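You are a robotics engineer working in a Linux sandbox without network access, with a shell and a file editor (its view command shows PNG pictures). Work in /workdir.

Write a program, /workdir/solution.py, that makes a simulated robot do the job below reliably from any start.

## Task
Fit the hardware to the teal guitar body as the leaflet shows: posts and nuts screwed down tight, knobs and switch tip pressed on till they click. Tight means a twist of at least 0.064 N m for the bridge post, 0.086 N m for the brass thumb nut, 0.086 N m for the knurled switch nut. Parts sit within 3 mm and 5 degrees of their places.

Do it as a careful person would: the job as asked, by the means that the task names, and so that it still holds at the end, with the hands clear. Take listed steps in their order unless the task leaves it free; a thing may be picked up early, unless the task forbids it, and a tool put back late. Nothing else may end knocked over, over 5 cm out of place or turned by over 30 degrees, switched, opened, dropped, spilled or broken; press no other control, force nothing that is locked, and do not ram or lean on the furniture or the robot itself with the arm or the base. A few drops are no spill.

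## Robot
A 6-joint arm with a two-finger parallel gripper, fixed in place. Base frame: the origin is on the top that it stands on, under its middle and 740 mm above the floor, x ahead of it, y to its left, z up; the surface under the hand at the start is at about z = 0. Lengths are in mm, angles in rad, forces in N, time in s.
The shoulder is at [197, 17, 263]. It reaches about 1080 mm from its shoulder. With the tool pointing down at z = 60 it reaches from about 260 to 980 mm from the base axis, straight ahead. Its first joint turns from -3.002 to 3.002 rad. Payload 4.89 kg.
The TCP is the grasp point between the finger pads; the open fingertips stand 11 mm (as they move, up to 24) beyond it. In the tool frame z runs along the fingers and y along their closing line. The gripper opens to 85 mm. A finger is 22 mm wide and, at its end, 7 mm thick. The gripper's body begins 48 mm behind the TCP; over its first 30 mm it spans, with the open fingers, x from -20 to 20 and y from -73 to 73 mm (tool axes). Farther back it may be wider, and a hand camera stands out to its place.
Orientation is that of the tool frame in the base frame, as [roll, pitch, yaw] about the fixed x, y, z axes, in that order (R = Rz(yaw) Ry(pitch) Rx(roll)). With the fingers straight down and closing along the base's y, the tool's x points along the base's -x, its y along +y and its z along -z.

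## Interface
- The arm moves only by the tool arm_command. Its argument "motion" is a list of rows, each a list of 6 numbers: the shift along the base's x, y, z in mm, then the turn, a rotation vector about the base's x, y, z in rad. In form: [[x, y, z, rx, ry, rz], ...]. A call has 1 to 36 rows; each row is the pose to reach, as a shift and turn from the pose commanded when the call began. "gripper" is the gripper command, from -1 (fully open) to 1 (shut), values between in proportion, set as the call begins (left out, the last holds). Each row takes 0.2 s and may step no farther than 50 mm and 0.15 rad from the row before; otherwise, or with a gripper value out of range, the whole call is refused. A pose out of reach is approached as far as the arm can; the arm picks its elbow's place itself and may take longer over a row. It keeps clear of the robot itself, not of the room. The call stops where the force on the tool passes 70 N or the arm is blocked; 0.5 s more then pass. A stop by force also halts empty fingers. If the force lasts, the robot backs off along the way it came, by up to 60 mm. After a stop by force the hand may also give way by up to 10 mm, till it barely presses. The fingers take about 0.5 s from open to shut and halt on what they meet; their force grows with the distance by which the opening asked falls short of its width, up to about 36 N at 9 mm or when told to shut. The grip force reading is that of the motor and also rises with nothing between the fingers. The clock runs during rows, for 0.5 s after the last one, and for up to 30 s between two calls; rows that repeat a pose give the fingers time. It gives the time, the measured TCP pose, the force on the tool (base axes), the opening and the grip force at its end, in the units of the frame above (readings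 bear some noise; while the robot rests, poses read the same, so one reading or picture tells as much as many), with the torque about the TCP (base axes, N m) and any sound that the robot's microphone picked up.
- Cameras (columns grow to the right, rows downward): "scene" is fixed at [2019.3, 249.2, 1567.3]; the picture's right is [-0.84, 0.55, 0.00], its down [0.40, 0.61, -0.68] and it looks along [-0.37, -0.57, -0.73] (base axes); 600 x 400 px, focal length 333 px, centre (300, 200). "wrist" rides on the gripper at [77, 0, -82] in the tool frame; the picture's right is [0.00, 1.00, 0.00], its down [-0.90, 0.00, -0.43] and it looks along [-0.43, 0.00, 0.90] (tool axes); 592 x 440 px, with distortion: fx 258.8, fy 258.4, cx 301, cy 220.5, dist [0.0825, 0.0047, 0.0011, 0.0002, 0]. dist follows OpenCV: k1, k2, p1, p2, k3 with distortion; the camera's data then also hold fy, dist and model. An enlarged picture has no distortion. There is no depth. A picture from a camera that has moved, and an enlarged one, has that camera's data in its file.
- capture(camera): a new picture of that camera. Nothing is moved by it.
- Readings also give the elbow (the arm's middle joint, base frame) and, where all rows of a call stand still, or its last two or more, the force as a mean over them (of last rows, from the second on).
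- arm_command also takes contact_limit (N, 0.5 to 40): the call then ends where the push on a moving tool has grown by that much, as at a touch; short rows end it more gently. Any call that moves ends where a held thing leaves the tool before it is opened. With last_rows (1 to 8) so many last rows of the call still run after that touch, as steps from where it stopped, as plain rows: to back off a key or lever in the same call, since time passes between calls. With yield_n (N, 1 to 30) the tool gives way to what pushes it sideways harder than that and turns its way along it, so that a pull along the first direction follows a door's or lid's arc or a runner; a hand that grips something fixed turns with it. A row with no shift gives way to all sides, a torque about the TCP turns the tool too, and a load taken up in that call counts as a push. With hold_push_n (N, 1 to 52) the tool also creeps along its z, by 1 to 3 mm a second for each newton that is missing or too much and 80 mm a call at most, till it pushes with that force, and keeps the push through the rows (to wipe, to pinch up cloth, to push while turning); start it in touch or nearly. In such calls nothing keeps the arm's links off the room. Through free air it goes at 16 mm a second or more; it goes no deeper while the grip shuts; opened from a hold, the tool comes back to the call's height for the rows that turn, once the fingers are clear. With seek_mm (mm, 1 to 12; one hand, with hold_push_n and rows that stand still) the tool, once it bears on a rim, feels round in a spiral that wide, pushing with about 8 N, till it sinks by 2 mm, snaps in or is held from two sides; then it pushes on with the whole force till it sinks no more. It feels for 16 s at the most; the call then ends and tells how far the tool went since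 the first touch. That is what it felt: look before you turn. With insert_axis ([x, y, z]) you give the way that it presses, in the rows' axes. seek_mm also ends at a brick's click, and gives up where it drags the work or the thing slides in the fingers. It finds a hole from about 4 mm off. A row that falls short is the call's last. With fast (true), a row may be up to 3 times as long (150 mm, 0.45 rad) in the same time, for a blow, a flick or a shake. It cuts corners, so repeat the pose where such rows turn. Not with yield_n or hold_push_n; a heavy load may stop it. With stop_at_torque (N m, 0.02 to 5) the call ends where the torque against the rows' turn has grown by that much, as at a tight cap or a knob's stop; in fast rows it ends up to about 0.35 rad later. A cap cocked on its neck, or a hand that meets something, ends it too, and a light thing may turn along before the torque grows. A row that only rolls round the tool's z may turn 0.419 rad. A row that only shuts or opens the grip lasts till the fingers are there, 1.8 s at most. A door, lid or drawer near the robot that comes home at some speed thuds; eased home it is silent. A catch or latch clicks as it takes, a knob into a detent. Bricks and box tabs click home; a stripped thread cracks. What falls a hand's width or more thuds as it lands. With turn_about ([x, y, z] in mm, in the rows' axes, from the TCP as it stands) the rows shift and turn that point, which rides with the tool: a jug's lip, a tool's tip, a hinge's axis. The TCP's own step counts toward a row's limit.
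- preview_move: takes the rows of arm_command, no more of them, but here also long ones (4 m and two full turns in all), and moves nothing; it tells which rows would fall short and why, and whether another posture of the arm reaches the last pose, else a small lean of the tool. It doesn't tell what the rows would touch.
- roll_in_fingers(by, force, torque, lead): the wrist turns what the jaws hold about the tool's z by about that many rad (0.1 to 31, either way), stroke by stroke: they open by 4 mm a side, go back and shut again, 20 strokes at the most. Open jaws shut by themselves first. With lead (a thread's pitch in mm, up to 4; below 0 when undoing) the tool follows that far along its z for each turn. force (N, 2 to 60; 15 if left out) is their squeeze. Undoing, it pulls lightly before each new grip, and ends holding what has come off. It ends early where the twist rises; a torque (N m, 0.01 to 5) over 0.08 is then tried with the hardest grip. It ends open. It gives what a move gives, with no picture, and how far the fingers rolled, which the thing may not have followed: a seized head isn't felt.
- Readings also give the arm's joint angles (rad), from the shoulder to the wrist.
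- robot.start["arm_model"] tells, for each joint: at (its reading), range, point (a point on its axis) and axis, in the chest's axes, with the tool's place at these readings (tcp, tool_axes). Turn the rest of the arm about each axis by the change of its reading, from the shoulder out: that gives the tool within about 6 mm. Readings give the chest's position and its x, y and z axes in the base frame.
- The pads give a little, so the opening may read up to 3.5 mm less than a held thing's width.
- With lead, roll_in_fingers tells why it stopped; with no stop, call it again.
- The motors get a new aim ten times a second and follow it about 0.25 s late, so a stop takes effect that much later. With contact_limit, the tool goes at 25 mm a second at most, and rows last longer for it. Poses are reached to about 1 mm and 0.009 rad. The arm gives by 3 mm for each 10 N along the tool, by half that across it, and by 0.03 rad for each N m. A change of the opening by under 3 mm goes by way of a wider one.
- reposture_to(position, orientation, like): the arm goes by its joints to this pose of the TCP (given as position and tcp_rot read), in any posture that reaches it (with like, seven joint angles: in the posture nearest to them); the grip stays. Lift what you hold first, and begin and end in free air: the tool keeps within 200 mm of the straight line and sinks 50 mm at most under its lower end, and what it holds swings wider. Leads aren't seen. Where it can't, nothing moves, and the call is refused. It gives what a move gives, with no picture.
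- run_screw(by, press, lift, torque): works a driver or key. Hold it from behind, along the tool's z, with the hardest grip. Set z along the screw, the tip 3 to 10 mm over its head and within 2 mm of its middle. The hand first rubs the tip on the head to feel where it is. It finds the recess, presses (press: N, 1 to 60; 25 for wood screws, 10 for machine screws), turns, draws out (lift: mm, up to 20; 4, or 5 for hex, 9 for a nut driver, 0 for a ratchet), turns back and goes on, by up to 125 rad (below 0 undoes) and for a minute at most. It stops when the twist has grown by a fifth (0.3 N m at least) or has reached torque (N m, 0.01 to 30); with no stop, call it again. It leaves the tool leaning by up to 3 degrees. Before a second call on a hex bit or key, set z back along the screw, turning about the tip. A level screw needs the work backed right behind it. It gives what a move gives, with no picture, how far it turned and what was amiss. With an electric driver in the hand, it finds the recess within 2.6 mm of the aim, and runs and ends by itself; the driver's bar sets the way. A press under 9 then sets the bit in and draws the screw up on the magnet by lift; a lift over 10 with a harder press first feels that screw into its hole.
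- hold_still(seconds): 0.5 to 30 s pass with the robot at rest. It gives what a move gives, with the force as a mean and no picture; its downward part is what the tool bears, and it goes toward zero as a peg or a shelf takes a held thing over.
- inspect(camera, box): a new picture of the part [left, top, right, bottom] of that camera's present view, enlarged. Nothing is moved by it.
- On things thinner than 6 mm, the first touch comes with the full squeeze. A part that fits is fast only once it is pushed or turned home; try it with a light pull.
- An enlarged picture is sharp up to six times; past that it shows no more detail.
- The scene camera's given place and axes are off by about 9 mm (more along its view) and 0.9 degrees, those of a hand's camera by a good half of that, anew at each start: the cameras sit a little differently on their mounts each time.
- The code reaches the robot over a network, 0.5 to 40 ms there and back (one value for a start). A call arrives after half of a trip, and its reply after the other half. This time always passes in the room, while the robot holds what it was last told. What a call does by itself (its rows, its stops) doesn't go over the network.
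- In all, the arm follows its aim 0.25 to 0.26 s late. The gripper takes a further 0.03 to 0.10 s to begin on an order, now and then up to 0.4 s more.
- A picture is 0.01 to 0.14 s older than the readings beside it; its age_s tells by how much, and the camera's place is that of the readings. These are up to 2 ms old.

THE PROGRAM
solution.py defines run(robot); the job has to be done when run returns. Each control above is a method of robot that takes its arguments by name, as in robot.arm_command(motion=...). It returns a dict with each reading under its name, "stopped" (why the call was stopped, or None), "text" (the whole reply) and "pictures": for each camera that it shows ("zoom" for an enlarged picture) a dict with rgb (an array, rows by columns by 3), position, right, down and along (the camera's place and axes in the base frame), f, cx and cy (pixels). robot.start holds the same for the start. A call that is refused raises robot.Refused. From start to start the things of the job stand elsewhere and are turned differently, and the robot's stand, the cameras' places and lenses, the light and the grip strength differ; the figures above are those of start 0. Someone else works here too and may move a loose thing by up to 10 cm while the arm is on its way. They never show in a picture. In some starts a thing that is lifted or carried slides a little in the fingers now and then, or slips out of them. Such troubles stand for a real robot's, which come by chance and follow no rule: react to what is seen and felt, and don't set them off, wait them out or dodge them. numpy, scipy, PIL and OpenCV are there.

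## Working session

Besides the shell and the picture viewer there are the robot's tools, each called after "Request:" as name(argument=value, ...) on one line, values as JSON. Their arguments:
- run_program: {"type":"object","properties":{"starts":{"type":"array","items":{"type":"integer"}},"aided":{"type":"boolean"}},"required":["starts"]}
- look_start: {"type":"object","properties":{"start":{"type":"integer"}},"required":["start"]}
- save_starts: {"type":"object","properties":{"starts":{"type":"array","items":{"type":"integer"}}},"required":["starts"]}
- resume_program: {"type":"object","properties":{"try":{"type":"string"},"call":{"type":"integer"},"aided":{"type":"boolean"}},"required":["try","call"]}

Start 0 reads:
clock: 0.0
position: [250.7, -457.9, 288.9]
tcp_rot: [-3.142, 0.0, 3.141]
ft_force: [0.1, -0.4, -0.5]
wrist_torque: [0.0, -0.04, 0.01]
grip_width: 85.1
grip_force: 0.1
joint angles: [-1.45, 0.044, 0.0, 1.939, 1.983, 1.571, -1.45]
elbow: [68.7, -15.3, 686.1]
chest position: [0.2, -0.1, 263.0]
chest axes: [[1.0, 0.0004, 0.0], [-0.0004, 1.0, 0.0], [0.0, 0.0, 1.0]]
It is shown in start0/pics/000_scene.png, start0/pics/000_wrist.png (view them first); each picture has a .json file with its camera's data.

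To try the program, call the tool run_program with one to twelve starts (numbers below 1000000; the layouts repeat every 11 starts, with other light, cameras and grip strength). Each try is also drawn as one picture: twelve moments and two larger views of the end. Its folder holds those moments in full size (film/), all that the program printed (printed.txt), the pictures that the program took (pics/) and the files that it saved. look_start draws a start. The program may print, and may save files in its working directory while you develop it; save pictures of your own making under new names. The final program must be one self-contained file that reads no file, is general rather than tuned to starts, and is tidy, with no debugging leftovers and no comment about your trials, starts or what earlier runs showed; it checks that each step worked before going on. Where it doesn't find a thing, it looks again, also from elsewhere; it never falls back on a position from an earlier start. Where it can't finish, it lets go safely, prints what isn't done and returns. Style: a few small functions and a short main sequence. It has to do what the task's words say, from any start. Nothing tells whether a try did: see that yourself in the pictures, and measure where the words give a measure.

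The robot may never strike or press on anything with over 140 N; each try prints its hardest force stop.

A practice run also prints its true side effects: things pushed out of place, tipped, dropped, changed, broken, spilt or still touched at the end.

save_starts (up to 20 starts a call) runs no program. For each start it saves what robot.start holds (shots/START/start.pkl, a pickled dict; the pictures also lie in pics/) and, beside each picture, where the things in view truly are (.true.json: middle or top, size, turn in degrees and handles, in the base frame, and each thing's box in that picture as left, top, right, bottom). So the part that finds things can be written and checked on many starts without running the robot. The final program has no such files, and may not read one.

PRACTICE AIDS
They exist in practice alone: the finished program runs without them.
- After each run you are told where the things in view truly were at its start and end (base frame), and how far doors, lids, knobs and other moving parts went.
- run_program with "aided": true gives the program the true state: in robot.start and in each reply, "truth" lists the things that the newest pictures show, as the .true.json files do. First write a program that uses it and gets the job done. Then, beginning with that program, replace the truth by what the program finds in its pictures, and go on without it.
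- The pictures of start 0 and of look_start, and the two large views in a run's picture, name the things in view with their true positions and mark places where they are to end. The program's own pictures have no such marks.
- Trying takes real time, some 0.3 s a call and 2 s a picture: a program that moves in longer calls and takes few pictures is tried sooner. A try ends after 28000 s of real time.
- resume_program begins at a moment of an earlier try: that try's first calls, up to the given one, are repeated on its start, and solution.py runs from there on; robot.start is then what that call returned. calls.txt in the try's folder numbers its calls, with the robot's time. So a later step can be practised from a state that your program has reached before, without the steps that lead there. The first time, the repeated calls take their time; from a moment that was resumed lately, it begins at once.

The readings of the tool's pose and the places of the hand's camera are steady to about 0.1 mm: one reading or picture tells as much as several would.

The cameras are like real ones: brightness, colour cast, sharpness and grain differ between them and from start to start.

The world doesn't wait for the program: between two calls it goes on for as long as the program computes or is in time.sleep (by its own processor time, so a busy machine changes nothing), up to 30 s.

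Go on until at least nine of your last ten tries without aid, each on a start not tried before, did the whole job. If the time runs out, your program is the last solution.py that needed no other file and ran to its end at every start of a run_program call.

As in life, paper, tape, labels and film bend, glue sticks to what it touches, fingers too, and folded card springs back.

```bash
cd /workdir; ls -laR . | head -50; cat start0/pics/*.json; nproc; python3 -V; pip list 2>/dev/null | head -50
```

```text
.:
total 16
drwxr-xr-x  4 agent agent 4096 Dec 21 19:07 .
drwxr-xr-x 22 root  root  4096 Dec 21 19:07 ..
drwxr-xr-x  2 agent agent 4096 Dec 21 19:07 pics
drwxr-xr-x  3 agent agent 4096 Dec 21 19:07 start0

./pics:
total 8
drwxr-xr-x 2 agent agent 4096 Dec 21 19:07 .
drwxr-xr-x 4 agent agent 4096 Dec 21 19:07 ..

./start0:
total 12
drwxr-xr-x 3 agent agent 4096 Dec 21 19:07 .
drwxr-xr-x 4 agent agent 4096 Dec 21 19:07 ..
drwxr-xr-x 2 agent agent 4096 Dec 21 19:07 pics

./start0/pics:
total 760
drwxr-xr-x 2 agent agent   4096 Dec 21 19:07 .
drwxr-xr-x 3 agent agent   4096 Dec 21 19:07 ..
-rw-r--r-- 1 agent agent    197 Jan  1  1970 000_scene.json
-rw-r--r-- 1 agent agent 400006 Jan  1  1970 000_scene.png
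-rw-r--r-- 1 agent agent    271 Jan  1  1970 000_wrist.json
-rw-r--r-- 1 agent agent 356582 Jan  1  1970 000_wrist.png
{"position": [2019.3, 249.2, 1567.3], "right": [-0.8361, 0.5486, 0.0], "down": [0.4018, 0.6124, -0.6808], "along": [-0.3735, -0.5692, -0.7325], "f": 332.8, "cx": 300.0, "cy": 200.0, "age_s": 0.034}{"position": [173.4, -458.1, 370.5], "right": [0.0006, 1.0, -0.0022], "down": [0.9021, 0.0005, 0.4316], "along": [0.4316, -0.0022, -0.9021], "f": 258.8, "cx": 301.0, "cy": 220.5, "fy": 258.4, "dist": [0.0825, 0.0047, 0.0011, 0.0002, 0], "model": "radial", "age_s": 0.028}2
Python 3.13.15
```

View /workdir/start0/pics/000_scene.png

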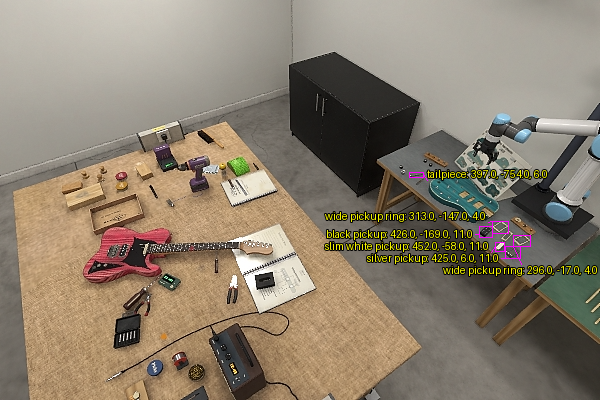

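View /workdir/start0/pics/000_wrist.png

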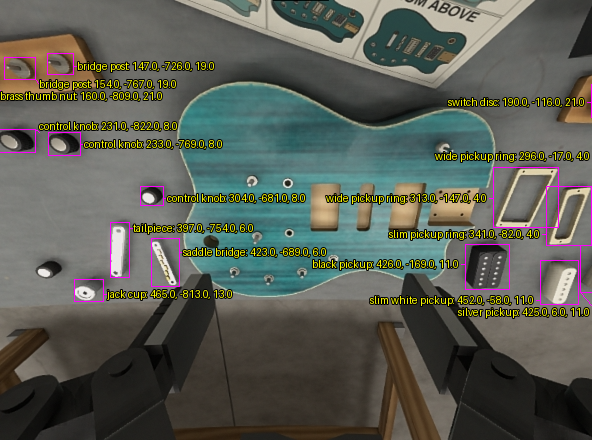

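Request:
save_starts(starts=[0,1,2,3,4,5,6,7,8,9,10])

```text
shots/0: start.pkl, pics/000_scene.true.json, pics/000_wrist.true.json
shots/1: start.pkl, pics/000_scene.true.json, pics/000_wrist.true.json
shots/2: start.pkl, pics/000_scene.true.json, pics/000_wrist.true.json
shots/3: start.pkl, pics/000_scene.true.json, pics/000_wrist.true.json
shots/4: start.pkl, pics/000_scene.true.json, pics/000_wrist.true.json
shots/5: start.pkl, pics/000_scene.true.json, pics/000_wrist.true.json
shots/6: start.pkl, pics/000_scene.true.json, pics/000_wrist.true.json
shots/7: start.pkl, pics/000_scene.true.json, pics/000_wrist.true.json
shots/8: start.pkl, pics/000_scene.true.json, pics/000_wrist.true.json
shots/9: start.pkl, pics/000_scene.true.json, pics/000_wrist.true.json
shots/10: start.pkl, pics/000_scene.true.json, pics/000_wrist.true.json
```

Request:
look_start(start=1)

```text
clock: 0.0
position: [384.4, -292.7, 307.8]
tcp_rot: [3.141, 0.0, -3.141]
ft_force: [0.1, -0.1, -0.6]
wrist_torque: [0.01, 0.01, -0.02]
grip_width: 85.2
grip_force: 0.1
joint angles: [-1.045, -0.124, 0.0, 2.046, 1.922, 1.571, -1.045]
elbow: [40.5, 48.5, 685.6]
chest position: [-0.0, -0.1, 263.2]
chest axes: [[1.0, 0.0004, 0.0], [-0.0004, 1.0, 0.0], [0.0, 0.0, 1.0]]
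pictures: runs/002_start1/pics/000_scene.png, runs/002_start1/pics/000_wrist.png
```

```bash
cd /workdir; cat shots/0/pics/000_wrist.true.json; echo; cat shots/0/pics/000_scene.true.json; python3 -c "
import pickle
d=pickle.load(open('shots/0/start.pkl','rb'))
for k,v in d.items():
    if k=='pictures':
        for c,p in v.items(): print(c,{a:(b if a!='rgb' else b.shape) for a,b in p.items()})
    else: print(k,repr(v))
"; python3 -c "import cv2,scipy,numpy,PIL; print(cv2.__version__,scipy.__version__,numpy.__version__,PIL.__version__)"; free -g
```

```text
{"time_s": 0.0, "things": [{"name": "black pickup", "centre": [426.0, -169.0, 11.0], "size": [38.0, 70.0, 22.0], "yaw": 95.0, "tilt": 0, "foot_top_z": [0.0, 22.0], "box": [465, 244, 509, 289]}, {"name": "wide pickup ring", "centre": [313.0, -147.0, 4.0], "size": [46.0, 88.0, 7.0], "yaw": 88.0, "tilt": 0, "foot_top_z": [0.0, 7.0], "box": [493, 167, 558, 227]}, {"name": "slim white pickup", "centre": [452.0, -58.0, 11.0], "size": [18.0, 70.0, 22.0], "yaw": 97.0, "tilt": 0, "foot_top_z": [0.0, 22.0], "box": [540, 260, 578, 304]}, {"name": "slim pickup ring", "centre": [341.0, -82.0, 4.0], "size": [26.0, 88.0, 7.0], "yaw": 97.0, "tilt": 0, "foot_top_z": [0.0, 7.0], "box": [546, 186, 591, 245]}, {"name": "silver pickup", "centre": [425.0, 6.0, 11.0], "size": [38.0, 70.0, 22.0], "yaw": 87.0, "tilt": 0, "foot_top_z": [0.0, 22.0], "box": [580, 245, 611, 292]}, {"name": "wide pickup ring", "centre": [296.0, -17.0, 4.0], "size": [46.0, 88.0, 7.0], "yaw": 82.0, "tilt": 0, "foot_top_z": [0.0, 7.0], "box": [596, 194, 609, 215]}, {"name": "saddle bridge", "centre": [423.0, -689.0, 6.0], "size": [13.0, 88.0, 12.0], "yaw": 98.0, "tilt": 0, "foot_top_z": [0.0, 13.0], "box": [151, 238, 179, 286]}, {"name": "tailpiece", "centre": [397.0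, -754.0, 6.0], "size": [19.0, 101.0, 12.0], "yaw": 71.0, "tilt": 0, "foot_top_z": [0.0, 12.0], "box": [110, 222, 129, 277]}, {"name": "jack cup", "centre": [465.0, -813.0, 13.0], "size": [29.0, 29.0, 25.0], "yaw": 116.0, "tilt": 0, "foot_top_z": [0.0, 25.0], "box": [74, 279, 103, 301]}, {"name": "switch disc", "centre": [190.0, -116.0, 21.0], "size": [33.0, 33.0, 2.0], "yaw": 86.0, "tilt": 0, "foot_top_z": [20.0, 22.0], "box": [591, 84, 615, 117]}, {"name": "bridge post", "centre": [154.0, -767.0, 19.0], "size": [18.0, 18.0, 30.0], "yaw": 99.0, "tilt": 0, "foot_top_z": [4.0, 34.0], "box": [4, 57, 35, 79]}, {"name": "bridge post", "centre": [147.0, -726.0, 19.0], "size": [18.0, 18.0, 30.0], "yaw": 99.0, "tilt": 0, "foot_top_z": [4.0, 34.0], "box": [47, 53, 73, 74]}, {"name": "brass thumb nut", "centre": [160.0, -809.0, 21.0], "size": [16.0, 15.0, 10.0], "yaw": 99.0, "tilt": 0, "foot_top_z": [16.0, 26.0], "box": [-14, 68, -5, 83]}, {"name": "control knob", "centre": [304.0, -681.0, 8.0], "size": [24.0, 24.0, 16.0], "yaw": 89.0, "tilt": 0, "foot_top_z": [0.0, 16.0], "box": [140, 186, 163, 205]}, {"name": "control knob", "centre": [233.0, -769.0, 8.0], "size": [24.0, 24.0, 16.0], "yaw": 112.0, "tilt": 0, "foot_top_z": [0.0, 16.0], "box": [48, 132, 80, 155]}, {"name": "control knob", "centre": [231.0, -822.0, 8.0], "size": [24.0, 24.0, 16.0], "yaw": 54.0, "tilt": 0, "foot_top_z": [0.0, 16.0], "box": [-2, 129, 35, 152]}]}
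{"time_s": 0.0, "things": [{"name": "black pickup", "centre": [426.0, -169.0, 11.0], "size": [38.0, 70.0, 22.0], "yaw": 95.0, "tilt": 0, "foot_top_z": [0.0, 22.0], "box": [479, 226, 492, 237]}, {"name": "wide pickup ring", "centre": [313.0, -147.0, 4.0], "size": [46.0, 88.0, 7.0], "yaw": 88.0, "tilt": 0, "foot_top_z": [0.0, 7.0], "box": [492, 221, 508, 233]}, {"name": "slim white pickup", "centre": [452.0, -58.0, 11.0], "size": [18.0, 70.0, 22.0], "yaw": 97.0, "tilt": 0, "foot_top_z": [0.0, 22.0], "box": [495, 242, 504, 251]}, {"name": "slim pickup ring", "centre": [341.0, -82.0, 4.0], "size": [26.0, 88.0, 7.0], "yaw": 97.0, "tilt": 0, "foot_top_z": [0.0, 7.0]}, {"name": "silver pickup", "centre": [425.0, 6.0, 11.0], "size": [38.0, 70.0, 22.0], "yaw": 87.0, "tilt": 0, "foot_top_z": [0.0, 22.0], "box": [505, 246, 520, 258]}, {"name": "wide pickup ring", "centre": [296.0, -17.0, 4.0], "size": [46.0, 88.0, 7.0], "yaw": 82.0, "tilt": 0, "foot_top_z": [0.0, 7.0], "box": [513, 235, 530, 246]}, {"name": "saddle bridge", "centre": [423.0, -689.0, 6.0], "size": [13.0, 88.0, 12.0], "yaw": 98.0, "tilt": 0, "foot_top_z": [0.0, 13.0]}, {"name": "tailpiece", "centre": [397.0, -754.0, 6.0], "size": [19.0, 101.0, 12.0], "yaw": 71.0, "tilt": 0, "foot_top_z": [0.0, 12.0], "box": [409, 172, 423, 177]}, {"name": "jack cup", "centre": [465.0, -813.0, 13.0], "size": [29.0, 29.0, 25.0], "yaw": 116.0, "tilt": 0, "foot_top_z": [0.0, 25.0]}, {"name": "switch disc", "centre": [190.0, -116.0, 21.0], "size": [33.0, 33.0, 2.0], "yaw": 86.0, "tilt": 0, "foot_top_z": [20.0, 22.0]}, {"name": "bridge post", "centre": [154.0, -767.0, 19.0], "size": [18.0, 18.0, 30.0], "yaw": 99.0, "tilt": 0, "foot_top_z": [4.0, 34.0]}, {"name": "bridge post", "centre": [147.0, -726.0, 19.0], "size": [18.0, 18.0, 30.0], "yaw":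 99.0, "tilt": 0, "foot_top_z": [4.0, 34.0]}, {"name": "brass thumb nut", "centre": [160.0, -809.0, 21.0], "size": [16.0, 15.0, 10.0], "yaw": 99.0, "tilt": 0, "foot_top_z": [16.0, 26.0]}, {"name": "control knob", "centre": [304.0, -681.0, 8.0], "size": [24.0, 24.0, 16.0], "yaw": 89.0, "tilt": 0, "foot_top_z": [0.0, 16.0]}, {"name": "control knob", "centre": [233.0, -769.0, 8.0], "size": [24.0, 24.0, 16.0], "yaw": 112.0, "tilt": 0, "foot_top_z": [0.0, 16.0]}, {"name": "control knob", "centre": [231.0, -822.0, 8.0], "size": [24.0, 24.0, 16.0], "yaw": 54.0, "tilt": 0, "foot_top_z": [0.0, 16.0]}]}stopped None
text 'clock: 0.0\nposition: [250.7, -457.9, 288.9]\ntcp_rot: [-3.142, 0.0, 3.141]\nft_force: [0.1, -0.4, -0.5]\nwrist_torque: [0.0, -0.04, 0.01]\ngrip_width: 85.1\ngrip_force: 0.1\njoint angles: [-1.45, 0.044, 0.0, 1.939, 1.983, 1.571, -1.45]\nelbow: [68.7, -15.3, 686.1]\nchest position: [0.2, -0.1, 263.0]\nchest axes: [[1.0, 0.0004, 0.0], [-0.0004, 1.0, 0.0], [0.0, 0.0, 1.0]]'
clock 0.0
position [250.7, -457.9, 288.9]
tcp_rot [-3.142, 0.0, 3.141]
ft_force [0.1, -0.4, -0.5]
wrist_torque [0.0, -0.04, 0.01]
grip_width 85.1
grip_force 0.1
joint angles [-1.45, 0.044, 0.0, 1.939, 1.983, 1.571, -1.45]
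elbow [68.7, -15.3, 686.1]
chest position [0.2, -0.1, 263.0]
chest axes [[1.0, 0.0004, 0.0], [-0.0004, 1.0, 0.0], [0.0, 0.0, 1.0]]
scene {'position': array([2019.3,  249.2, 1567.3]), 'right': array([-0.8361,  0.5486,  0.    ]), 'down': array([ 0.4018,  0.6124, -0.6808]), 'along': array([-0.3735, -0.5692, -0.7325]), 'f': 332.8, 'cx': 300.0, 'cy': 200.0, 'age_s': 0.034, 'rgb': (400, 600, 3)}
wrist {'position': array([ 173.4, -458.1,  370.5]), 'right': array([ 6.0e-04,  1.0e+00, -2.2e-03]), 'down': array([9.021e-01, 5.000e-04, 4.316e-01]), 'along': array([ 0.4316, -0.0022, -0.9021]), 'f': 258.8, 'cx': 301.0, 'cy': 220.5, 'fy': 258.4, 'dist': array([0.0825, 0.0047, 0.0011, 0.0002, 0.    ]), 'model': 'radial', 'age_s': 0.028, 'rgb': (440, 592, 3)}
arm_model {'at': [-1.45019, 0.04311, 0.0, 1.93889, 1.98217, 1.5708, -1.45037], 'range': [[-2.96706, 2.96706], [-1.65806, 1.95477], [0.0, 0.0], [0.03491, 2.86234], [-1.15192, 4.76475], [-2.96706, 2.96706], [-3.05433, 3.05433]], 'point': [[60.0, 0.0, 0.0], [197.0, 16.6, 0.0], [197.0, 16.6, 0.0], [69.2, -17.4, 424.6], [112.4, -374.1, 267.9], [238.4, -358.8, 267.9], [250.5, -458.1, 167.9]], 'axis': [[0.0, 0.0, 1.0], [0.9927, 0.1203, 0.0], [0.0, 0.0, 0.0], [0.9927, 0.1203, 0.0], [-0.9927, -0.1203, 0.0], [-0.1203, 0.9927, 0.0], [0.0, 0.0, -1.0]], 'slides': [False, False, False, False, False, False, False], 'tcp': [250.5, -458.1, 25.9], 'tool_axes': [[-1.0, -0.0002, 0.0], [-0.0002, 1.0, 0.0], [0.0, 0.0, -1.0]]}
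4.12.0 1.16.1 2.3.5 12.3.0
               total        used        free      shared  buff/cache   available
Mem:               3           0           3           0           0           3
Swap:              0           0           0
```

View /workdir/runs/002_start1/pics/000_wrist.png

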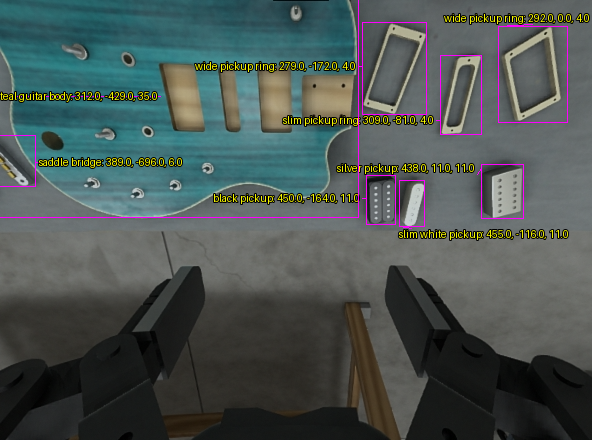

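View /workdir/runs/002_start1/pics/000_scene.png

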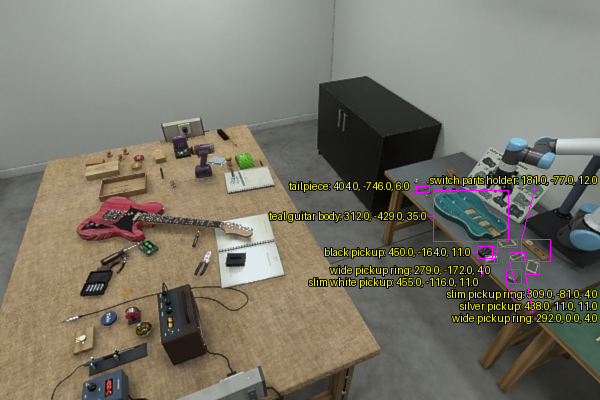

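```bash
cd /workdir; mkdir -p v; cat > ov.py <<'E'
import pickle,json,numpy as np
from PIL import Image
ims=[];sc=[]
for s in range(11):
    d=pickle.load(open(f'shots/{s}/start.pkl','rb'))
    ims.append(d['pictures']['wrist']['rgb']); sc.append(d['pictures']['scene']['rgb'])
    print(s,d['position'],d['tcp_rot'],d['joint angles'],d['pictures']['scene']['position'], d['pictures']['wrist']['f'], d['pictures']['wrist']['dist'])
    seen={}
    for c in('wrist','scene'):
        for t in json.load(open(f'shots/{s}/pics/000_{c}.true.json'))['things']:
            seen[(t['name'],tuple(t['centre']))]=t
    for k,t in sorted(seen.items()): print('    ',t['name'],t['centre'],t['size'],t['yaw'],t['foot_top_z'],{a:b for a,b in t.items() if a not in('name','centre','size','yaw','foot_top_z','box','tilt')})
ims.append(ims[0]*0); sc.append(sc[0]*0)
Image.fromarray(np.vstack([np.hstack(ims[i*3:i*3+3]) for i in range(4)])).save('v/all_w.png')
Image.fromarray(np.vstack([np.hstack(sc[i*3:i*3+3]) for i in range(4)])).save('v/all_s.png')
E
python3 ov.py | cut -c1-170 | head -150
```

```text
0 [250.7, -457.9, 288.9] [-3.142, 0.0, 3.141] [-1.45, 0.044, 0.0, 1.939, 1.983, 1.571, -1.45] [2019.3  249.2 1567.3] 258.8 [0.0825 0.0047 0.0011 0.0002 0.    ]
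     black pickup [426.0, -169.0, 11.0] [38.0, 70.0, 22.0] 95.0 [0.0, 22.0] {}
     brass thumb nut [160.0, -809.0, 21.0] [16.0, 15.0, 10.0] 99.0 [16.0, 26.0] {}
     bridge post [147.0, -726.0, 19.0] [18.0, 18.0, 30.0] 99.0 [4.0, 34.0] {}
     bridge post [154.0, -767.0, 19.0] [18.0, 18.0, 30.0] 99.0 [4.0, 34.0] {}
     control knob [231.0, -822.0, 8.0] [24.0, 24.0, 16.0] 54.0 [0.0, 16.0] {}
     control knob [233.0, -769.0, 8.0] [24.0, 24.0, 16.0] 112.0 [0.0, 16.0] {}
     control knob [304.0, -681.0, 8.0] [24.0, 24.0, 16.0] 89.0 [0.0, 16.0] {}
     jack cup [465.0, -813.0, 13.0] [29.0, 29.0, 25.0] 116.0 [0.0, 25.0] {}
     saddle bridge [423.0, -689.0, 6.0] [13.0, 88.0, 12.0] 98.0 [0.0, 13.0] {}
     silver pickup [425.0, 6.0, 11.0] [38.0, 70.0, 22.0] 87.0 [0.0, 22.0] {}
     slim pickup ring [341.0, -82.0, 4.0] [26.0, 88.0, 7.0] 97.0 [0.0, 7.0] {}
     slim white pickup [452.0, -58.0, 11.0] [18.0, 70.0, 22.0] 97.0 [0.0, 22.0] {}
     switch disc [190.0, -116.0, 21.0] [33.0, 33.0, 2.0] 86.0 [20.0, 22.0] {}
     tailpiece [397.0, -754.0, 6.0] [19.0, 101.0, 12.0] 71.0 [0.0, 12.0] {}
     wide pickup ring [296.0, -17.0, 4.0] [46.0, 88.0, 7.0] 82.0 [0.0, 7.0] {}
     wide pickup ring [313.0, -147.0, 4.0] [46.0, 88.0, 7.0] 88.0 [0.0, 7.0] {}
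1 [384.4, -292.7, 307.8] [3.141, 0.0, -3.141] [-1.045, -0.124, 0.0, 2.046, 1.922, 1.571, -1.045] [1815.1  604.  1382.1] 258.8 [0.0825 0.0047 0.0011 0.0002 0.    ]
     black pickup [450.0, -164.0, 11.0] [38.0, 70.0, 22.0] 98.0 [0.0, 22.0] {}
     saddle bridge [389.0, -696.0, 6.0] [13.0, 88.0, 12.0] 111.0 [0.0, 13.0] {}
     silver pickup [438.0, 11.0, 11.0] [38.0, 70.0, 22.0] 108.0 [0.0, 22.0] {}
     slim pickup ring [309.0, -81.0, 4.0] [26.0, 88.0, 7.0] 92.0 [0.0, 7.0] {}
     slim white pickup [455.0, -116.0, 11.0] [18.0, 70.0, 22.0] 88.0 [0.0, 22.0] {}
     switch parts holder [181.0, -77.0, 12.0] [140.0, 48.0, 24.0] 89.0 [0.0, 24.0] {}
     tailpiece [404.0, -746.0, 6.0] [19.0, 101.0, 12.0] 93.0 [0.0, 12.0] {}
     teal guitar body [312.0, -429.0, 35.0] [410.0, 309.0, 69.0] 90.0 [0.0, 69.0] {}
     wide pickup ring [279.0, -172.0, 4.0] [46.0, 88.0, 7.0] 76.0 [0.0, 7.0] {}
     wide pickup ring [292.0, 0.0, 4.0] [46.0, 88.0, 7.0] 121.0 [0.0, 7.0] {}
2 [484.9, -288.7, 314.3] [-3.141, 0.0, 3.142] [-0.86, 0.061, 0.0, 1.85, 1.911, 1.571, -0.86] [2886.9  417.2 1207.4] 258.8 [0.0825 0.0047 0.0011 0.0002 0.    ]
     black pickup [435.0, -162.0, 11.0] [38.0, 70.0, 22.0] 91.0 [0.0, 22.0] {}
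     saddle bridge [422.0, -677.0, 6.0] [13.0, 88.0, 12.0] 72.0 [0.0, 13.0] {}
     silver pickup [450.0, -10.0, 11.0] [38.0, 70.0, 22.0] 107.0 [0.0, 22.0] {}
     slim pickup ring [301.0, -68.0, 4.0] [26.0, 88.0, 7.0] 110.0 [0.0, 7.0] {}
     slim white pickup [436.0, -97.0, 11.0] [18.0, 70.0, 22.0] 78.0 [0.0, 22.0] {}
     tailpiece [394.0, -755.0, 6.0] [19.0, 101.0, 12.0] 70.0 [0.0, 12.0] {}
     teal guitar body [312.0, -429.0, 35.0] [410.0, 309.0, 69.0] 90.0 [0.0, 69.0] {}
     wide pickup ring [287.0, -148.0, 4.0] [46.0, 88.0, 7.0] 95.0 [0.0, 7.0] {}
     wide pickup ring [326.0, 19.0, 4.0] [46.0, 88.0, 7.0] 107.0 [0.0, 7.0] {}
3 [377.6, -213.8, 253.1] [-3.141, 0.0, -3.141] [-0.949, -0.208, 0.0, 2.267, 2.058, 1.571, -0.949] [ 1736.4 -2369.5  1444. ] 258.8 [0.0825 0.0047 0.0011 0.0002 0.    ]
     black pickup [424.0, -172.0, 11.0] [38.0, 70.0, 22.0] 107.0 [0.0, 22.0] {}
     saddle bridge [402.0, -674.0, 6.0] [13.0, 88.0, 12.0] 105.0 [0.0, 12.0] {}
     silver pickup [427.0, 7.0, 11.0] [38.0, 70.0, 22.0] 67.0 [0.0, 22.0] {}
     slim pickup ring [308.0, -68.0, 3.0] [26.0, 88.0, 7.0] 101.0 [0.0, 7.0] {}
     slim white pickup [408.0, -83.0, 11.0] [18.0, 70.0, 22.0] 82.0 [0.0, 22.0] {}
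     switch parts holder [191.0, -81.0, 12.0] [140.0, 48.0, 24.0] 117.0 [0.0, 24.0] {}
     tailpiece [393.0, -736.0, 6.0] [19.0, 101.0, 12.0] 79.0 [0.0, 12.0] {}
     teal guitar body [312.0, -429.0, 34.0] [410.0, 309.0, 69.0] 90.0 [0.0, 69.0] {}
     wide pickup ring [314.0, 8.0, 3.0] [46.0, 88.0, 7.0] 77.0 [0.0, 7.0] {}
     wide pickup ring [323.0, -151.0, 3.0] [46.0, 88.0, 7.0] 93.0 [0.0, 7.0] {}
4 [305.6, 507.3, 294.3] [-3.141, 0.0, 3.141] [0.88, 0.195, 0.0, 1.751, 1.946, 1.571, 0.88] [2476.8 1568.1 1379.6] 258.8 [0.0825 0.0047 0.0011 0.0002 0.    ]
     black pickup [199.0, 404.0, 11.0] [38.0, 70.0, 22.0] -172.0 [0.0, 22.0] {}
     bridge post [647.0, 55.0, 19.0] [18.0, 18.0, 30.0] -177.0 [4.0, 34.0] {}
     bridge post [689.0, 57.0, 19.0] [18.0, 18.0, 30.0] -177.0 [4.0, 34.0] {}
     control knob [727.0, 270.0, 8.0] [24.0, 24.0, 16.0] -174.0 [0.0, 16.0] {}
     control knob [808.0, 196.0, 8.0] [24.0, 24.0, 16.0] 162.0 [0.0, 16.0] {}
     control knob [870.0, 208.0, 8.0] [24.0, 24.0, 16.0] 173.0 [0.0, 16.0] {}
     jack cup [905.0, 347.0, 13.0] [29.0, 29.0, 25.0] -172.0 [0.0, 25.0] {}
     saddle bridge [744.0, 350.0, 6.0] [13.0, 88.0, 12.0] -180.0 [0.0, 13.0] {}
     silver pickup [50.0, 389.0, 11.0] [38.0, 70.0, 22.0] -163.0 [0.0, 22.0] {}
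     slim white pickup [130.0, 392.0, 11.0] [18.0, 70.0, 22.0] -169.0 [0.0, 22.0] {}
     tailpiece [806.0, 346.0, 6.0] [19.0, 101.0, 12.0] 168.0 [0.0, 12.0] {}
     teal guitar body [479.0, 262.0, 35.0] [410.0, 309.0, 69.0] 180.0 [0.0, 69.0] {}
     wide pickup ring [226.0, 281.0, 4.0] [46.0, 88.0, 7.0] -179.0 [0.0, 7.0] {}
5 [84.1, -461.4, 356.4] [3.142, 0.0, 3.141] [-1.813, -0.094, 0.0, 1.89, 1.798, 1.571, -1.813] [ 1016.5 -2521.2  1220.1] 258.8 [0.0825 0.0047 0.0011 0.0002 0.    ]
     black pickup [442.0, -141.0, 11.0] [38.0, 70.0, 22.0] 88.0 [0.0, 22.0] {}
     brass thumb nut [100.0, -813.0, 21.0] [16.0, 15.0, 10.0] 72.0 [16.0, 26.0] {}
     brass thumb nut [112.0, -773.0, 21.0] [16.0, 15.0, 10.0] 73.0 [16.0, 26.0] {}
     bridge post [126.0, -733.0, 19.0] [18.0, 18.0, 30.0] 76.0 [4.0, 34.0] {}
     bridge post [138.0, -693.0, 19.0] [18.0, 18.0, 30.0] 80.0 [4.0, 34.0] {}
     control knob [235.0, -702.0, 8.0] [24.0, 24.0, 16.0] 76.0 [0.0, 16.0] {}
     control knob [312.0, -731.0, 8.0] [24.0, 24.0, 16.0] 63.0 [0.0, 16.0] {}
     jack cup [385.0, -870.0, 12.0] [29.0, 29.0, 25.0] 120.0 [0.0, 25.0] {}
     saddle bridge [419.0, -669.0, 6.0] [13.0, 88.0, 12.0] 99.0 [0.0, 12.0] {}
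     silver pickup [430.0, 0.0, 11.0] [38.0, 70.0, 22.0] 96.0 [0.0, 22.0] {}
     slim pickup ring [302.0, -93.0, 3.0] [26.0, 88.0, 7.0] 88.0 [0.0, 7.0] {}
     slim white pickup [427.0, -67.0, 11.0] [18.0, 70.0, 22.0] 109.0 [0.0, 22.0] {}
     switch disc [200.0, -135.0, 21.0] [33.0, 33.0, 2.0] 95.0 [20.0, 22.0] {}
     tailpiece [425.0, -730.0, 6.0] [19.0, 101.0, 12.0] 92.0 [0.0, 12.0] {}
     wide pickup ring [310.0, -24.0, 3.0] [46.0, 88.0, 7.0] 99.0 [0.0, 7.0] {}
     wide pickup ring [341.0, -180.0, 3.0] [46.0, 88.0, 7.0] 95.0 [0.0, 7.0] {}
6 [200.3, -383.2, 286.1] [-3.141, 0.0, -3.141] [-1.555, -0.178, 0.0, 2.15, 1.972, 1.571, -1.555] [1712.4  640.9 1362.7] 258.8 [0.0825 0.0047 0.0011 0.0002 0.    ]
     black pickup [451.0, -165.0, 11.0] [38.0, 70.0, 22.0] 103.0 [0.0, 22.0] {}
     bridge post [233.0, -751.0, 19.0] [18.0, 18.0, 30.0] 77.0 [4.0, 34.0] {}
     bridge post [243.0, -710.0, 19.0] [18.0, 18.0, 30.0] 77.0 [4.0, 34.0] {}
     control knob [306.0, -791.0, 8.0] [24.0, 24.0, 16.0] 88.0 [0.0, 16.0] {}
     control knob [314.0, -689.0, 8.0] [24.0, 24.0, 16.0] 87.0 [0.0, 16.0] {}
     control knob [317.0, -742.0, 8.0] [24.0, 24.0, 16.0] 92.0 [0.0, 16.0] {}
     knurled switch nut [188.0, -72.0, 16.0] [20.0, 19.0, 8.0] 74.0 [12.0, 20.0] {}
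     saddle bridge [387.0, -684.0, 6.0] [13.0, 88.0, 12.0] 99.0 [0.0, 13.0] {}
     silver pickup [410.0, -11.0, 11.0] [38.0, 70.0, 22.0] 101.0 [0.0, 22.0] {}
     slim pickup ring [313.0, -102.0, 4.0] [26.0, 88.0, 7.0] 113.0 [0.0, 7.0] {}
     slim white pickup [433.0, -105.0, 11.0] [18.0, 70.0, 22.0] 81.0 [0.0, 22.0] {}
     switch disc [174.0, -118.0, 21.0] [33.0, 33.0, 2.0] 74.0 [20.0, 22.0] {}
     switch tip [200.0, -31.0, 21.0] [9.0, 9.0, 17.0] 74.0 [12.0, 29.0] {}
     tailpiece [403.0, -756.0, 6.0] [19.0, 101.0, 12.0] 109.0 [0.0, 12.0] {}
     wide pickup ring [293.0, -22.0, 4.0] [46.0, 88.0, 7.0] 92.0 [0.0, 7.0] {}
     wide pickup ring [315.0, -178.0, 4.0] [46.0, 88.0, 7.0] 80.0 [0.0, 7.0] {}
7 [95.7, -554.8, 263.8] [-3.141, 0.0, -3.141] [-1.751, 0.208, 0.0, 1.819, 2.028, 1.571, -1.751] [1826.7  389.4 1569.3] 258.8 [0.0825 0.0047 0.0011 0.0002 0.    ]
     black pickup [432.0, -172.0, 11.0] [38.0, 70.0, 22.0] 93.0 [0.0, 22.0] {}
     brass thumb nut [211.0, -772.0, 21.0] [16.0, 15.0, 10.0] 96.0 [16.0, 26.0] {}
     brass thumb nut [215.0, -814.0, 21.0] [16.0, 15.0, 10.0] 96.0 [16.0, 26.0] {}
     bridge post [202.0, -689.0, 19.0] [18.0, 18.0, 30.0] 96.0 [4.0, 34.0] {}
     bridge post [206.0, -731.0, 19.0] [18.0, 18.0, 30.0] 96.0 [4.0, 34.0] {}
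     control knob [289.0, -801.0, 8.0] [24.0, 24.0, 16.0] 108.0 [0.0, 16.0] {}
     control knob [340.0, -667.0, 8.0] [24.0, 24.0, 16.0] 106.0 [0.0, 16.0] {}
     control knob [343.0, -852.0, 8.0] [24.0, 24.0, 16.0] 79.0 [0.0, 16.0] {}
     leaflet [-4.0, -498.0, 133.0] [420.0, 193.0, 265.0] 77.0 [0.0, 265.0] {}
     saddle bridge [435.0, -683.0, 6.0] [13.0, 88.0, 12.0] 89.0 [0.0, 13.0] {}
     silver pickup [446.0, 13.0, 11.0] [38.0, 70.0, 22.0] 79.0 [0.0, 22.0] {}
     slim pickup ring [301.0, -89.0, 4.0] [26.0, 88.0, 7.0] 85.0 [0.0, 7.0] {}
     slim white pickup [421.0, -95.0, 11.0] [18.0, 70.0, 22.0] 57.0 [0.0, 22.0] {}
     tailpiece [393.0, -723.0, 6.0] [19.0, 101.0, 12.0] 89.0 [0.0, 12.0] {}
     wide pickup ring [304.0, -157.0, 4.0] [46.0, 88.0, 7.0] 105.0 [0.0, 7.0] {}
     wide pickup ring [334.0, 6.0, 4.0] [46.0, 88.0, 7.0] 104.0 [0.0, 7.0] {}
8 [329.6, 553.0, 345.0] [3.142, 0.0, -3.141] [0.897, 0.279, 0.0, 1.508, 1.787, 1.571, 0.897] [-404.5 2319.5 1147.5] 258.8 [0.0825 0.0047 0.0011 0.0002 0.    ]
     black pickup [227.0, 377.0, 11.0] [38.0, 70.0, 22.0] -164.0 [0.0, 22.0] {}
     bridge post [752.0, 129.0, 19.0] [18.0, 18.0, 30.0] 165.0 [4.0, 34.0] {}
     control knob [904.0, 297.0, 8.0] [24.0, 24.0, 16.0] -154.0 [0.0, 16.0] {}
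     jack cup [889.0, 387.0, 13.0] [29.0, 29.0, 25.0] 179.0 [0.0, 25.0] {}
     saddle bridge [724.0, 394.0, 6.0] [13.0, 88.0, 12.0] -173.0 [0.0, 13.0] {}
     silver pickup [42.0, 387.0, 11.0] [38.0, 70.0, 22.0] -148.0 [0.0, 22.0] {}
     slim pickup ring [140.0, 260.0, 4.0] [26.0, 88.0, 7.0] 180.0 [0.0, 7.0] {}
     slim white pickup [124.0, 388.0, 11.0] [18.0, 70.0, 22.0] -154.0 [0.0, 22.0] {}
     tailpiece [791.0, 363.0, 6.0] [19.0, 101.0, 12.0] 164.0 [0.0, 12.0] {}
     wide pickup ring [65.0, 268.0, 4.0] [46.0, 88.0, 7.0] -142.0 [0.0, 7.0] {}
     wide pickup ring [199.0, 267.0, 4.0] [46.0, 88.0, 7.0] 172.0 [0.0, 7.0] {}
9 [210.0, -572.4, 319.5] [-3.142, 0.0, -3.141] [-1.543, 0.241, 0.0, 1.625, 1.866, 1.571, -1.543] [ 1708.5 -1902.4  1421.5] 258.8 [0.0825 0.0047 0.0011 0.0002 0.    ]
     black pickup [418.0, -177.0, 11.0] [38.0, 70.0, 22.0] 80.0 [0.0, 22.0] {}
     brass thumb nut [211.0, -858.0, 21.0] [16.0, 15.0, 10.0] 82.0 [16.0, 26.0] {}
     brass thumb nut [216.0, -817.0, 21.0] [16.0, 15.0, 10.0] 82.0 [16.0, 26.0] {}
     bridge post [221.0, -775.0, 19.0] [18.0, 18.0, 30.0] 82.0 [4.0, 34.0] {}
     bridge post [227.0, -733.0, 19.0] [18.0, 18.0, 30.0] 82.0 [4.0, 34.0] {}
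     control knob [297.0, -736.0, 8.0] [24.0, 24.0, 16.0] 99.0 [0.0, 16.0] {}
     control knob [323.0, -689.0, 8.0] [24.0, 24.0, 16.0] 66.0 [0.0, 16.0] {}
     control knob [342.0, -803.0, 8.0] [24.0, 24.0, 16.0] 118.0 [0.0, 16.0] {}
     jack cup [401.0, -798.0, 13.0] [29.0, 29.0, 25.0] 108.0 [0.0, 25.0] {}
     saddle bridge [443.0, -684.0, 6.0] [13.0, 88.0, 12.0] 79.0 [0.0, 13.0] {}
     silver pickup [411.0, -20.0, 11.0] [38.0, 70.0, 22.0] 97.0 [0.0, 22.0] {}
     slim pickup ring [343.0, -100.0, 4.0] [26.0, 88.0, 7.0] 87.0 [0.0, 7.0] {}
     slim white pickup [455.0, -79.0, 11.0] [18.0, 70.0, 22.0] 75.0 [0.0, 22.0] {}
     tailpiece [424.0, -734.0, 6.0] [19.0, 101.0, 12.0] 92.0 [0.0, 12.0] {}
     wide pickup ring [310.0, -162.0, 4.0] [46.0, 88.0, 7.0] 90.0 [0.0, 7.0] {}
     wide pickup ring [310.0, -18.0, 4.0] [46.0, 88.0, 7.0] 90.0 [0.0, 7.0] {}
10 [406.5, -317.7, 328.5] [-3.141, 0.0, -3.141] [-1.031, -0.056, 0.0, 1.929, 1.873, 1.571, -1.031] [  975.5 -1754.3  1576.3] 258.8 [0.0825 0.0047 0.0011 0.0002 0.    ]
     black pickup [446.0, -185.0, 11.0] [38.0, 70.0, 22.0] 82.0 [0.0, 22.0] {}
     control knob [247.0, -667.0, 8.0] [24.0, 24.0, 16.0] 86.0 [0.0, 16.0] {}
     control knob [369.0, -701.0, 8.0] [24.0, 24.0, 16.0] 90.0 [0.0, 16.0] {}
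     jack cup [367.0, -816.0, 13.0] [29.0, 29.0, 25.0] 65.0 [0.0, 25.0] {}
     saddle bridge [408.0, -665.0, 6.0] [13.0, 88.0, 12.0] 89.0 [0.0, 13.0] {}
     silver pickup [447.0, 8.0, 11.0] [38.0, 70.0, 22.0] 76.0 [0.0, 22.0] {}
```

View /workdir/v/all_w.png

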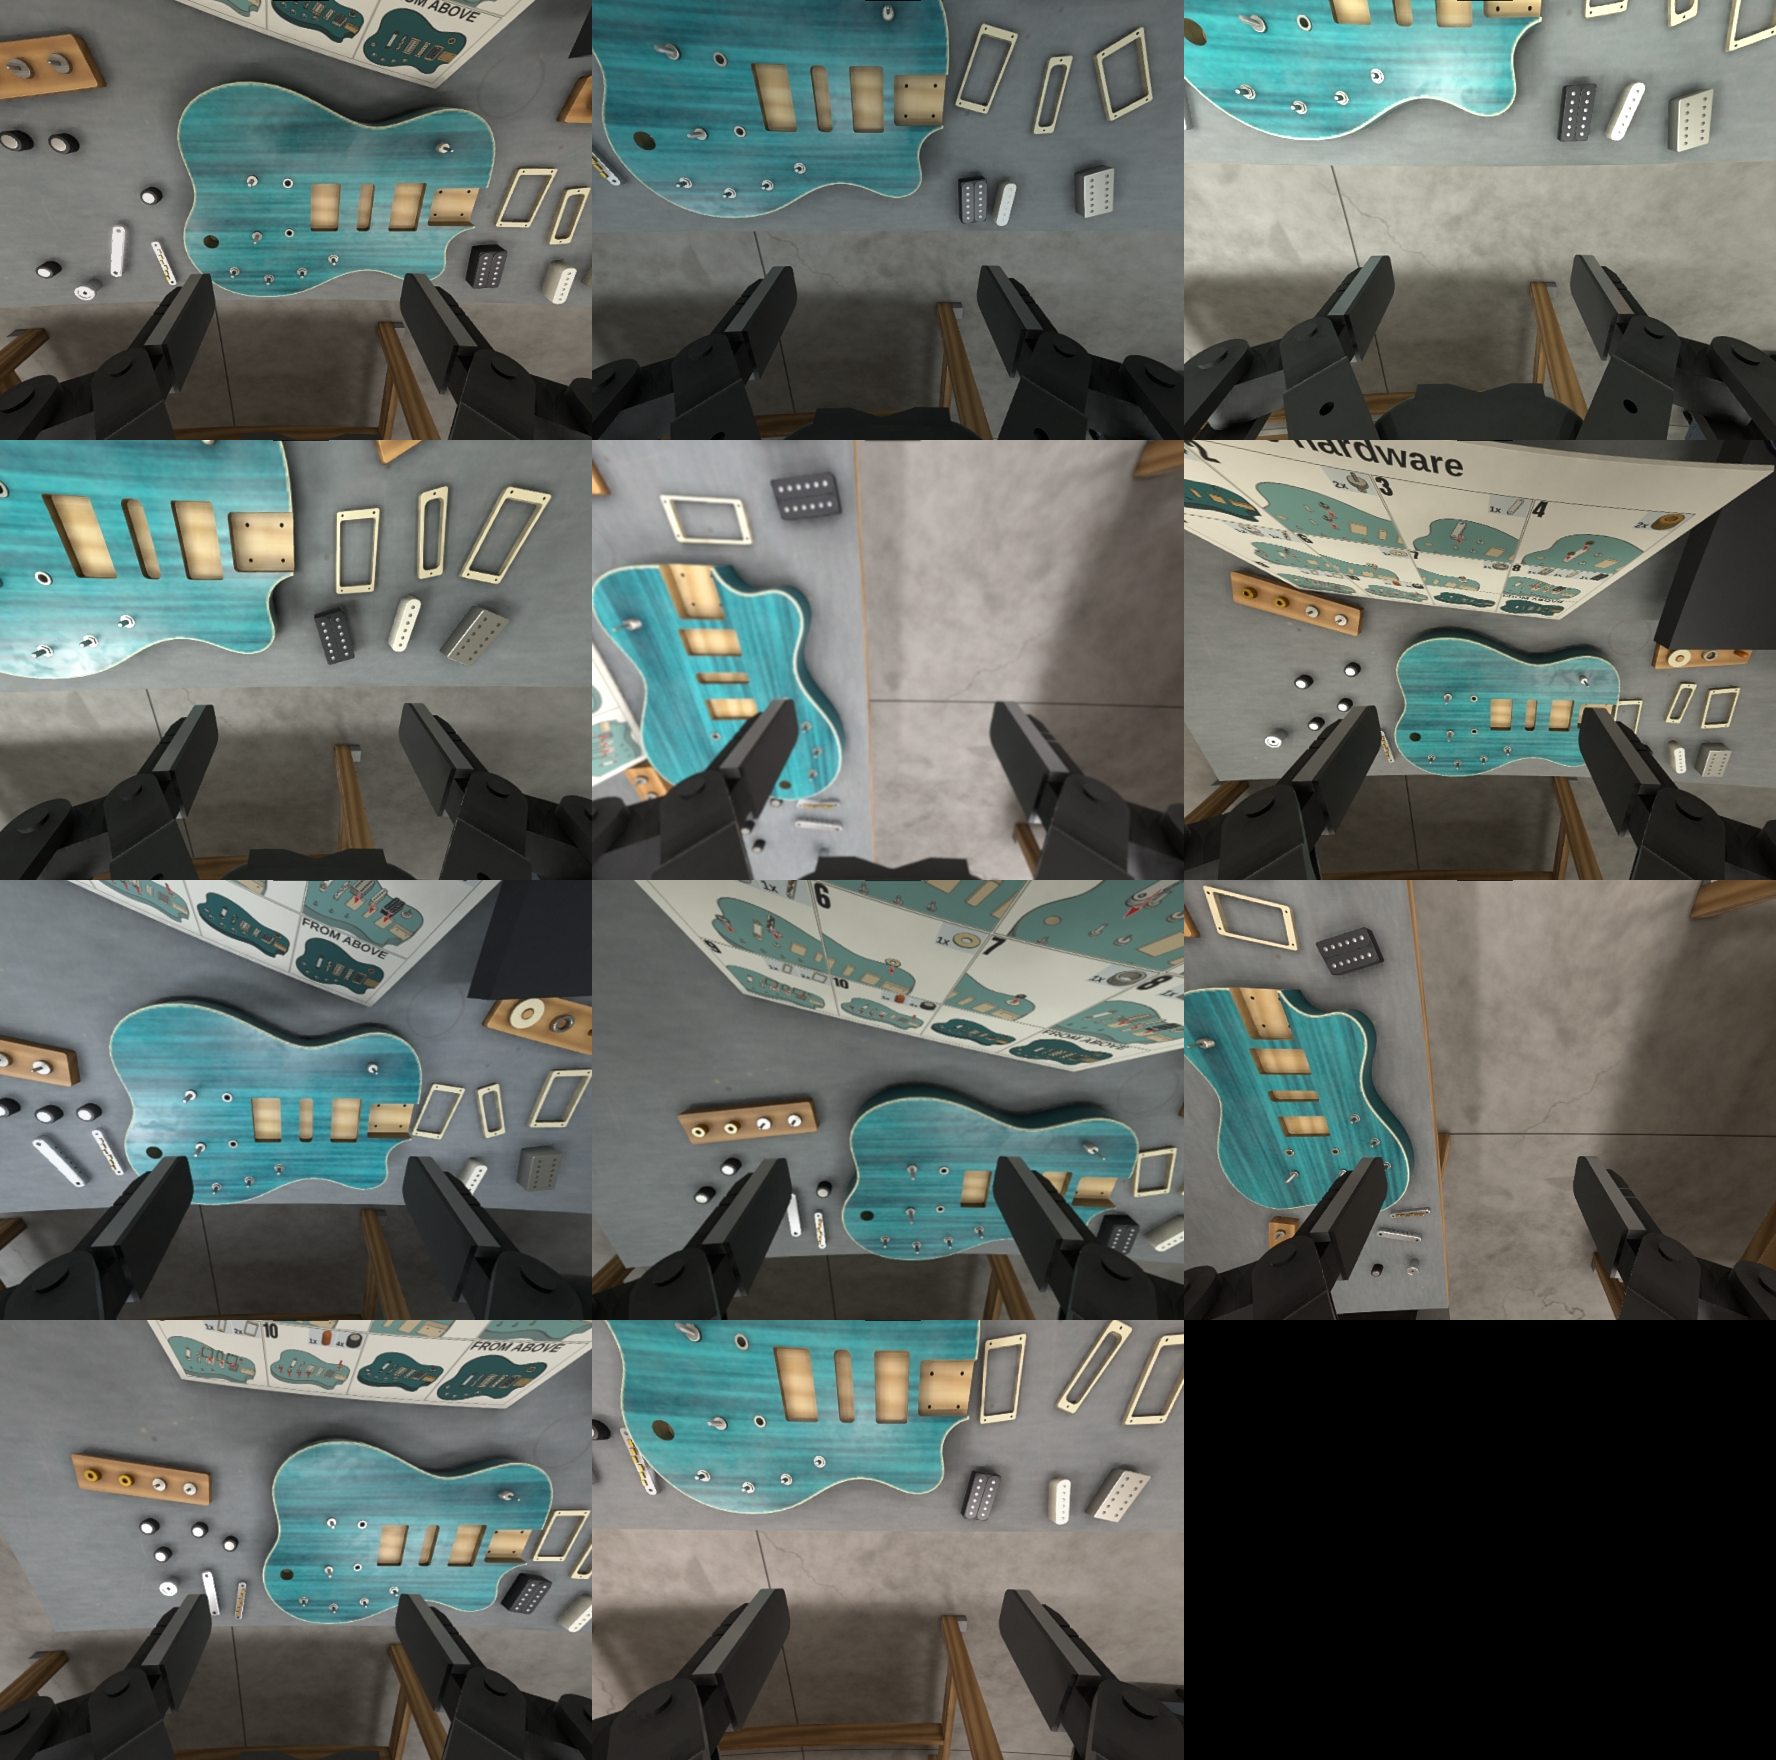

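```bash
cd /workdir; cat > ov2.py <<'E'
import pickle,json,numpy as np,sys,glob
from scipy.spatial.transform import Rotation as Rot
np.set_printoptions(precision=2,suppress=True,linewidth=200)
for s in map(int,sys.argv[1:]):
    d=pickle.load(open(f'shots/{s}/start.pkl','rb'))
    p=d['pictures']['wrist']; R=Rot.from_euler('xyz',d['tcp_rot']).as_matrix()
    o=R.T@(p['position']-d['position']); a=R.T@p['along']
    seen={}
    for c in('wrist','scene'):
        for t in json.load(open(f'shots/{s}/pics/000_{c}.true.json'))['things']:
            seen[t['name']]=t
    print(s,d['position'],o,a,R.T@p['right'],round(np.degrees(np.arctan2(-a[0],a[2])),1),p['f'],p['rgb'].shape,[(k[:7],seen[k]['centre'],seen[k]['yaw']) for k in seen if 'leaf' in k or 'body' in k])
E
python3 ov2.py 0 1 2 3 4 5 6 7 8 9 10
cat > solution.py <<'E'
import numpy as np, pickle
from scipy.spatial.transform import Rotation as Rot
def run(robot):
    s=robot.start
    print(s.keys()); print(s.get('truth'))
    print([m for m in dir(robot) if not m.startswith('_')])
    pos=np.array(s['position']); R=Rot.from_euler('xyz',s['tcp_rot'])
    def go(p,Rn):
        nonlocal pos,R
        d=np.array(p)-pos; rv=(Rn*R.inv()).as_rotvec()
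        n=int(max(np.linalg.norm(d)/45,np.linalg.norm(rv)/0.14))+1
        r=robot.arm_command(motion=[list(d*k/n)+list(rv*k/n) for k in range(1,n+1)])
        print(r['text'], r['pictures'].keys())
        pos=np.array(p,float);R=Rn
        return r
    R0=R
    go([330,-450,300],R0)
    r=go([330,-450,200],Rot.from_rotvec([0,1.25,0])*R0)
    r=robot.capture(camera='wrist'); print(r['text'], r.get('truth'))
    r=robot.inspect(camera='wrist',box=[100,50,500,350]); print(r['text'],{k:(v.shape if k=='rgb' else v) for k,v in r['pictures']['zoom'].items()})
E
```

```text
0 [250.7, -457.9, 288.9] [ 77.3   -0.21 -81.6 ] [-0.43 -0.    0.9 ] [-0.  1.  0.] 25.6 258.8 (440, 592, 3) []
1 [384.4, -292.7, 307.8] [ 76.2    0.19 -81.6 ] [-0.43 -0.    0.9 ] [-0.  1.  0.] 25.4 258.8 (440, 592, 3) [('teal gu', [312.0, -429.0, 35.0], 90.0)]
2 [484.9, -288.7, 314.3] [ 76.8    0.18 -81.9 ] [-0.43  0.    0.9 ] [0. 1. 0.] 25.4 258.8 (440, 592, 3) [('teal gu', [312.0, -429.0, 35.0], 90.0)]
3 [377.6, -213.8, 253.1] [ 76.9  -0.5 -81.9] [-0.43  0.    0.9 ] [ 0.  1. -0.] 25.5 258.8 (440, 592, 3) [('teal gu', [312.0, -429.0, 34.0], 90.0)]
4 [305.6, 507.3, 294.3] [ 77.7   -0.49 -81.7 ] [-0.43 -0.    0.9 ] [-0.  1.  0.] 25.5 258.8 (440, 592, 3) [('teal gu', [479.0, 262.0, 35.0], 180.0)]
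5 [84.1, -461.4, 356.4] [ 76.6   -0.58 -81.5 ] [-0.43  0.    0.9 ] [ 0.  1. -0.] 25.5 258.8 (440, 592, 3) []
6 [200.3, -383.2, 286.1] [ 77.6  -0.1 -81.9] [-0.43  0.    0.9 ] [ 0.  1. -0.] 25.5 258.8 (440, 592, 3) []
7 [95.7, -554.8, 263.8] [ 76.2   0.2 -81.9] [-0.43  0.    0.9 ] [-0.  1. -0.] 25.4 258.8 (440, 592, 3) [('leaflet', [-4.0, -498.0, 133.0], 77.0)]
8 [329.6, 553.0, 345.0] [ 76.6   -0.59 -81.9 ] [-0.43  0.    0.9 ] [-0.  1. -0.] 25.5 258.8 (440, 592, 3) []
9 [210.0, -572.4, 319.5] [ 76.8    0.58 -81.9 ] [-0.43  0.    0.9 ] [-0.  1. -0.] 25.5 258.8 (440, 592, 3) []
10 [406.5, -317.7, 328.5] [ 76.7  -0.8 -82. ] [-0.43  0.    0.9 ] [ 0.  1. -0.] 25.5 258.8 (440, 592, 3) [('teal gu', [312.0, -429.0, 35.0], 90.0)]
```

Request:
save_starts(starts=[11,12,15,19,22,26,30,33,44,55,100,1000,1001,1002,1003,1004])

```text
shots/11: start.pkl, pics/000_scene.true.json, pics/000_wrist.true.json
shots/12: start.pkl, pics/000_scene.true.json, pics/000_wrist.true.json
shots/15: start.pkl, pics/000_scene.true.json, pics/000_wrist.true.json
shots/19: start.pkl, pics/000_scene.true.json, pics/000_wrist.true.json
shots/22: start.pkl, pics/000_scene.true.json, pics/000_wrist.true.json
shots/26: start.pkl, pics/000_scene.true.json, pics/000_wrist.true.json
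shots/30: start.pkl, pics/000_scene.true.json, pics/000_wrist.true.json
shots/33: start.pkl, pics/000_scene.true.json, pics/000_wrist.true.json
shots/44: start.pkl, pics/000_scene.true.json, pics/000_wrist.true.json
shots/55: start.pkl, pics/000_scene.true.json, pics/000_wrist.true.json
shots/100: start.pkl, pics/000_scene.true.json, pics/000_wrist.true.json
shots/1000: start.pkl, pics/000_scene.true.json, pics/000_wrist.true.json
shots/1001: start.pkl, pics/000_scene.true.json, pics/000_wrist.true.json
shots/1002: start.pkl, pics/000_scene.true.json, pics/000_wrist.true.json
shots/1003: start.pkl, pics/000_scene.true.json, pics/000_wrist.true.json
shots/1004: start.pkl, pics/000_scene.true.json, pics/000_wrist.true.json
```

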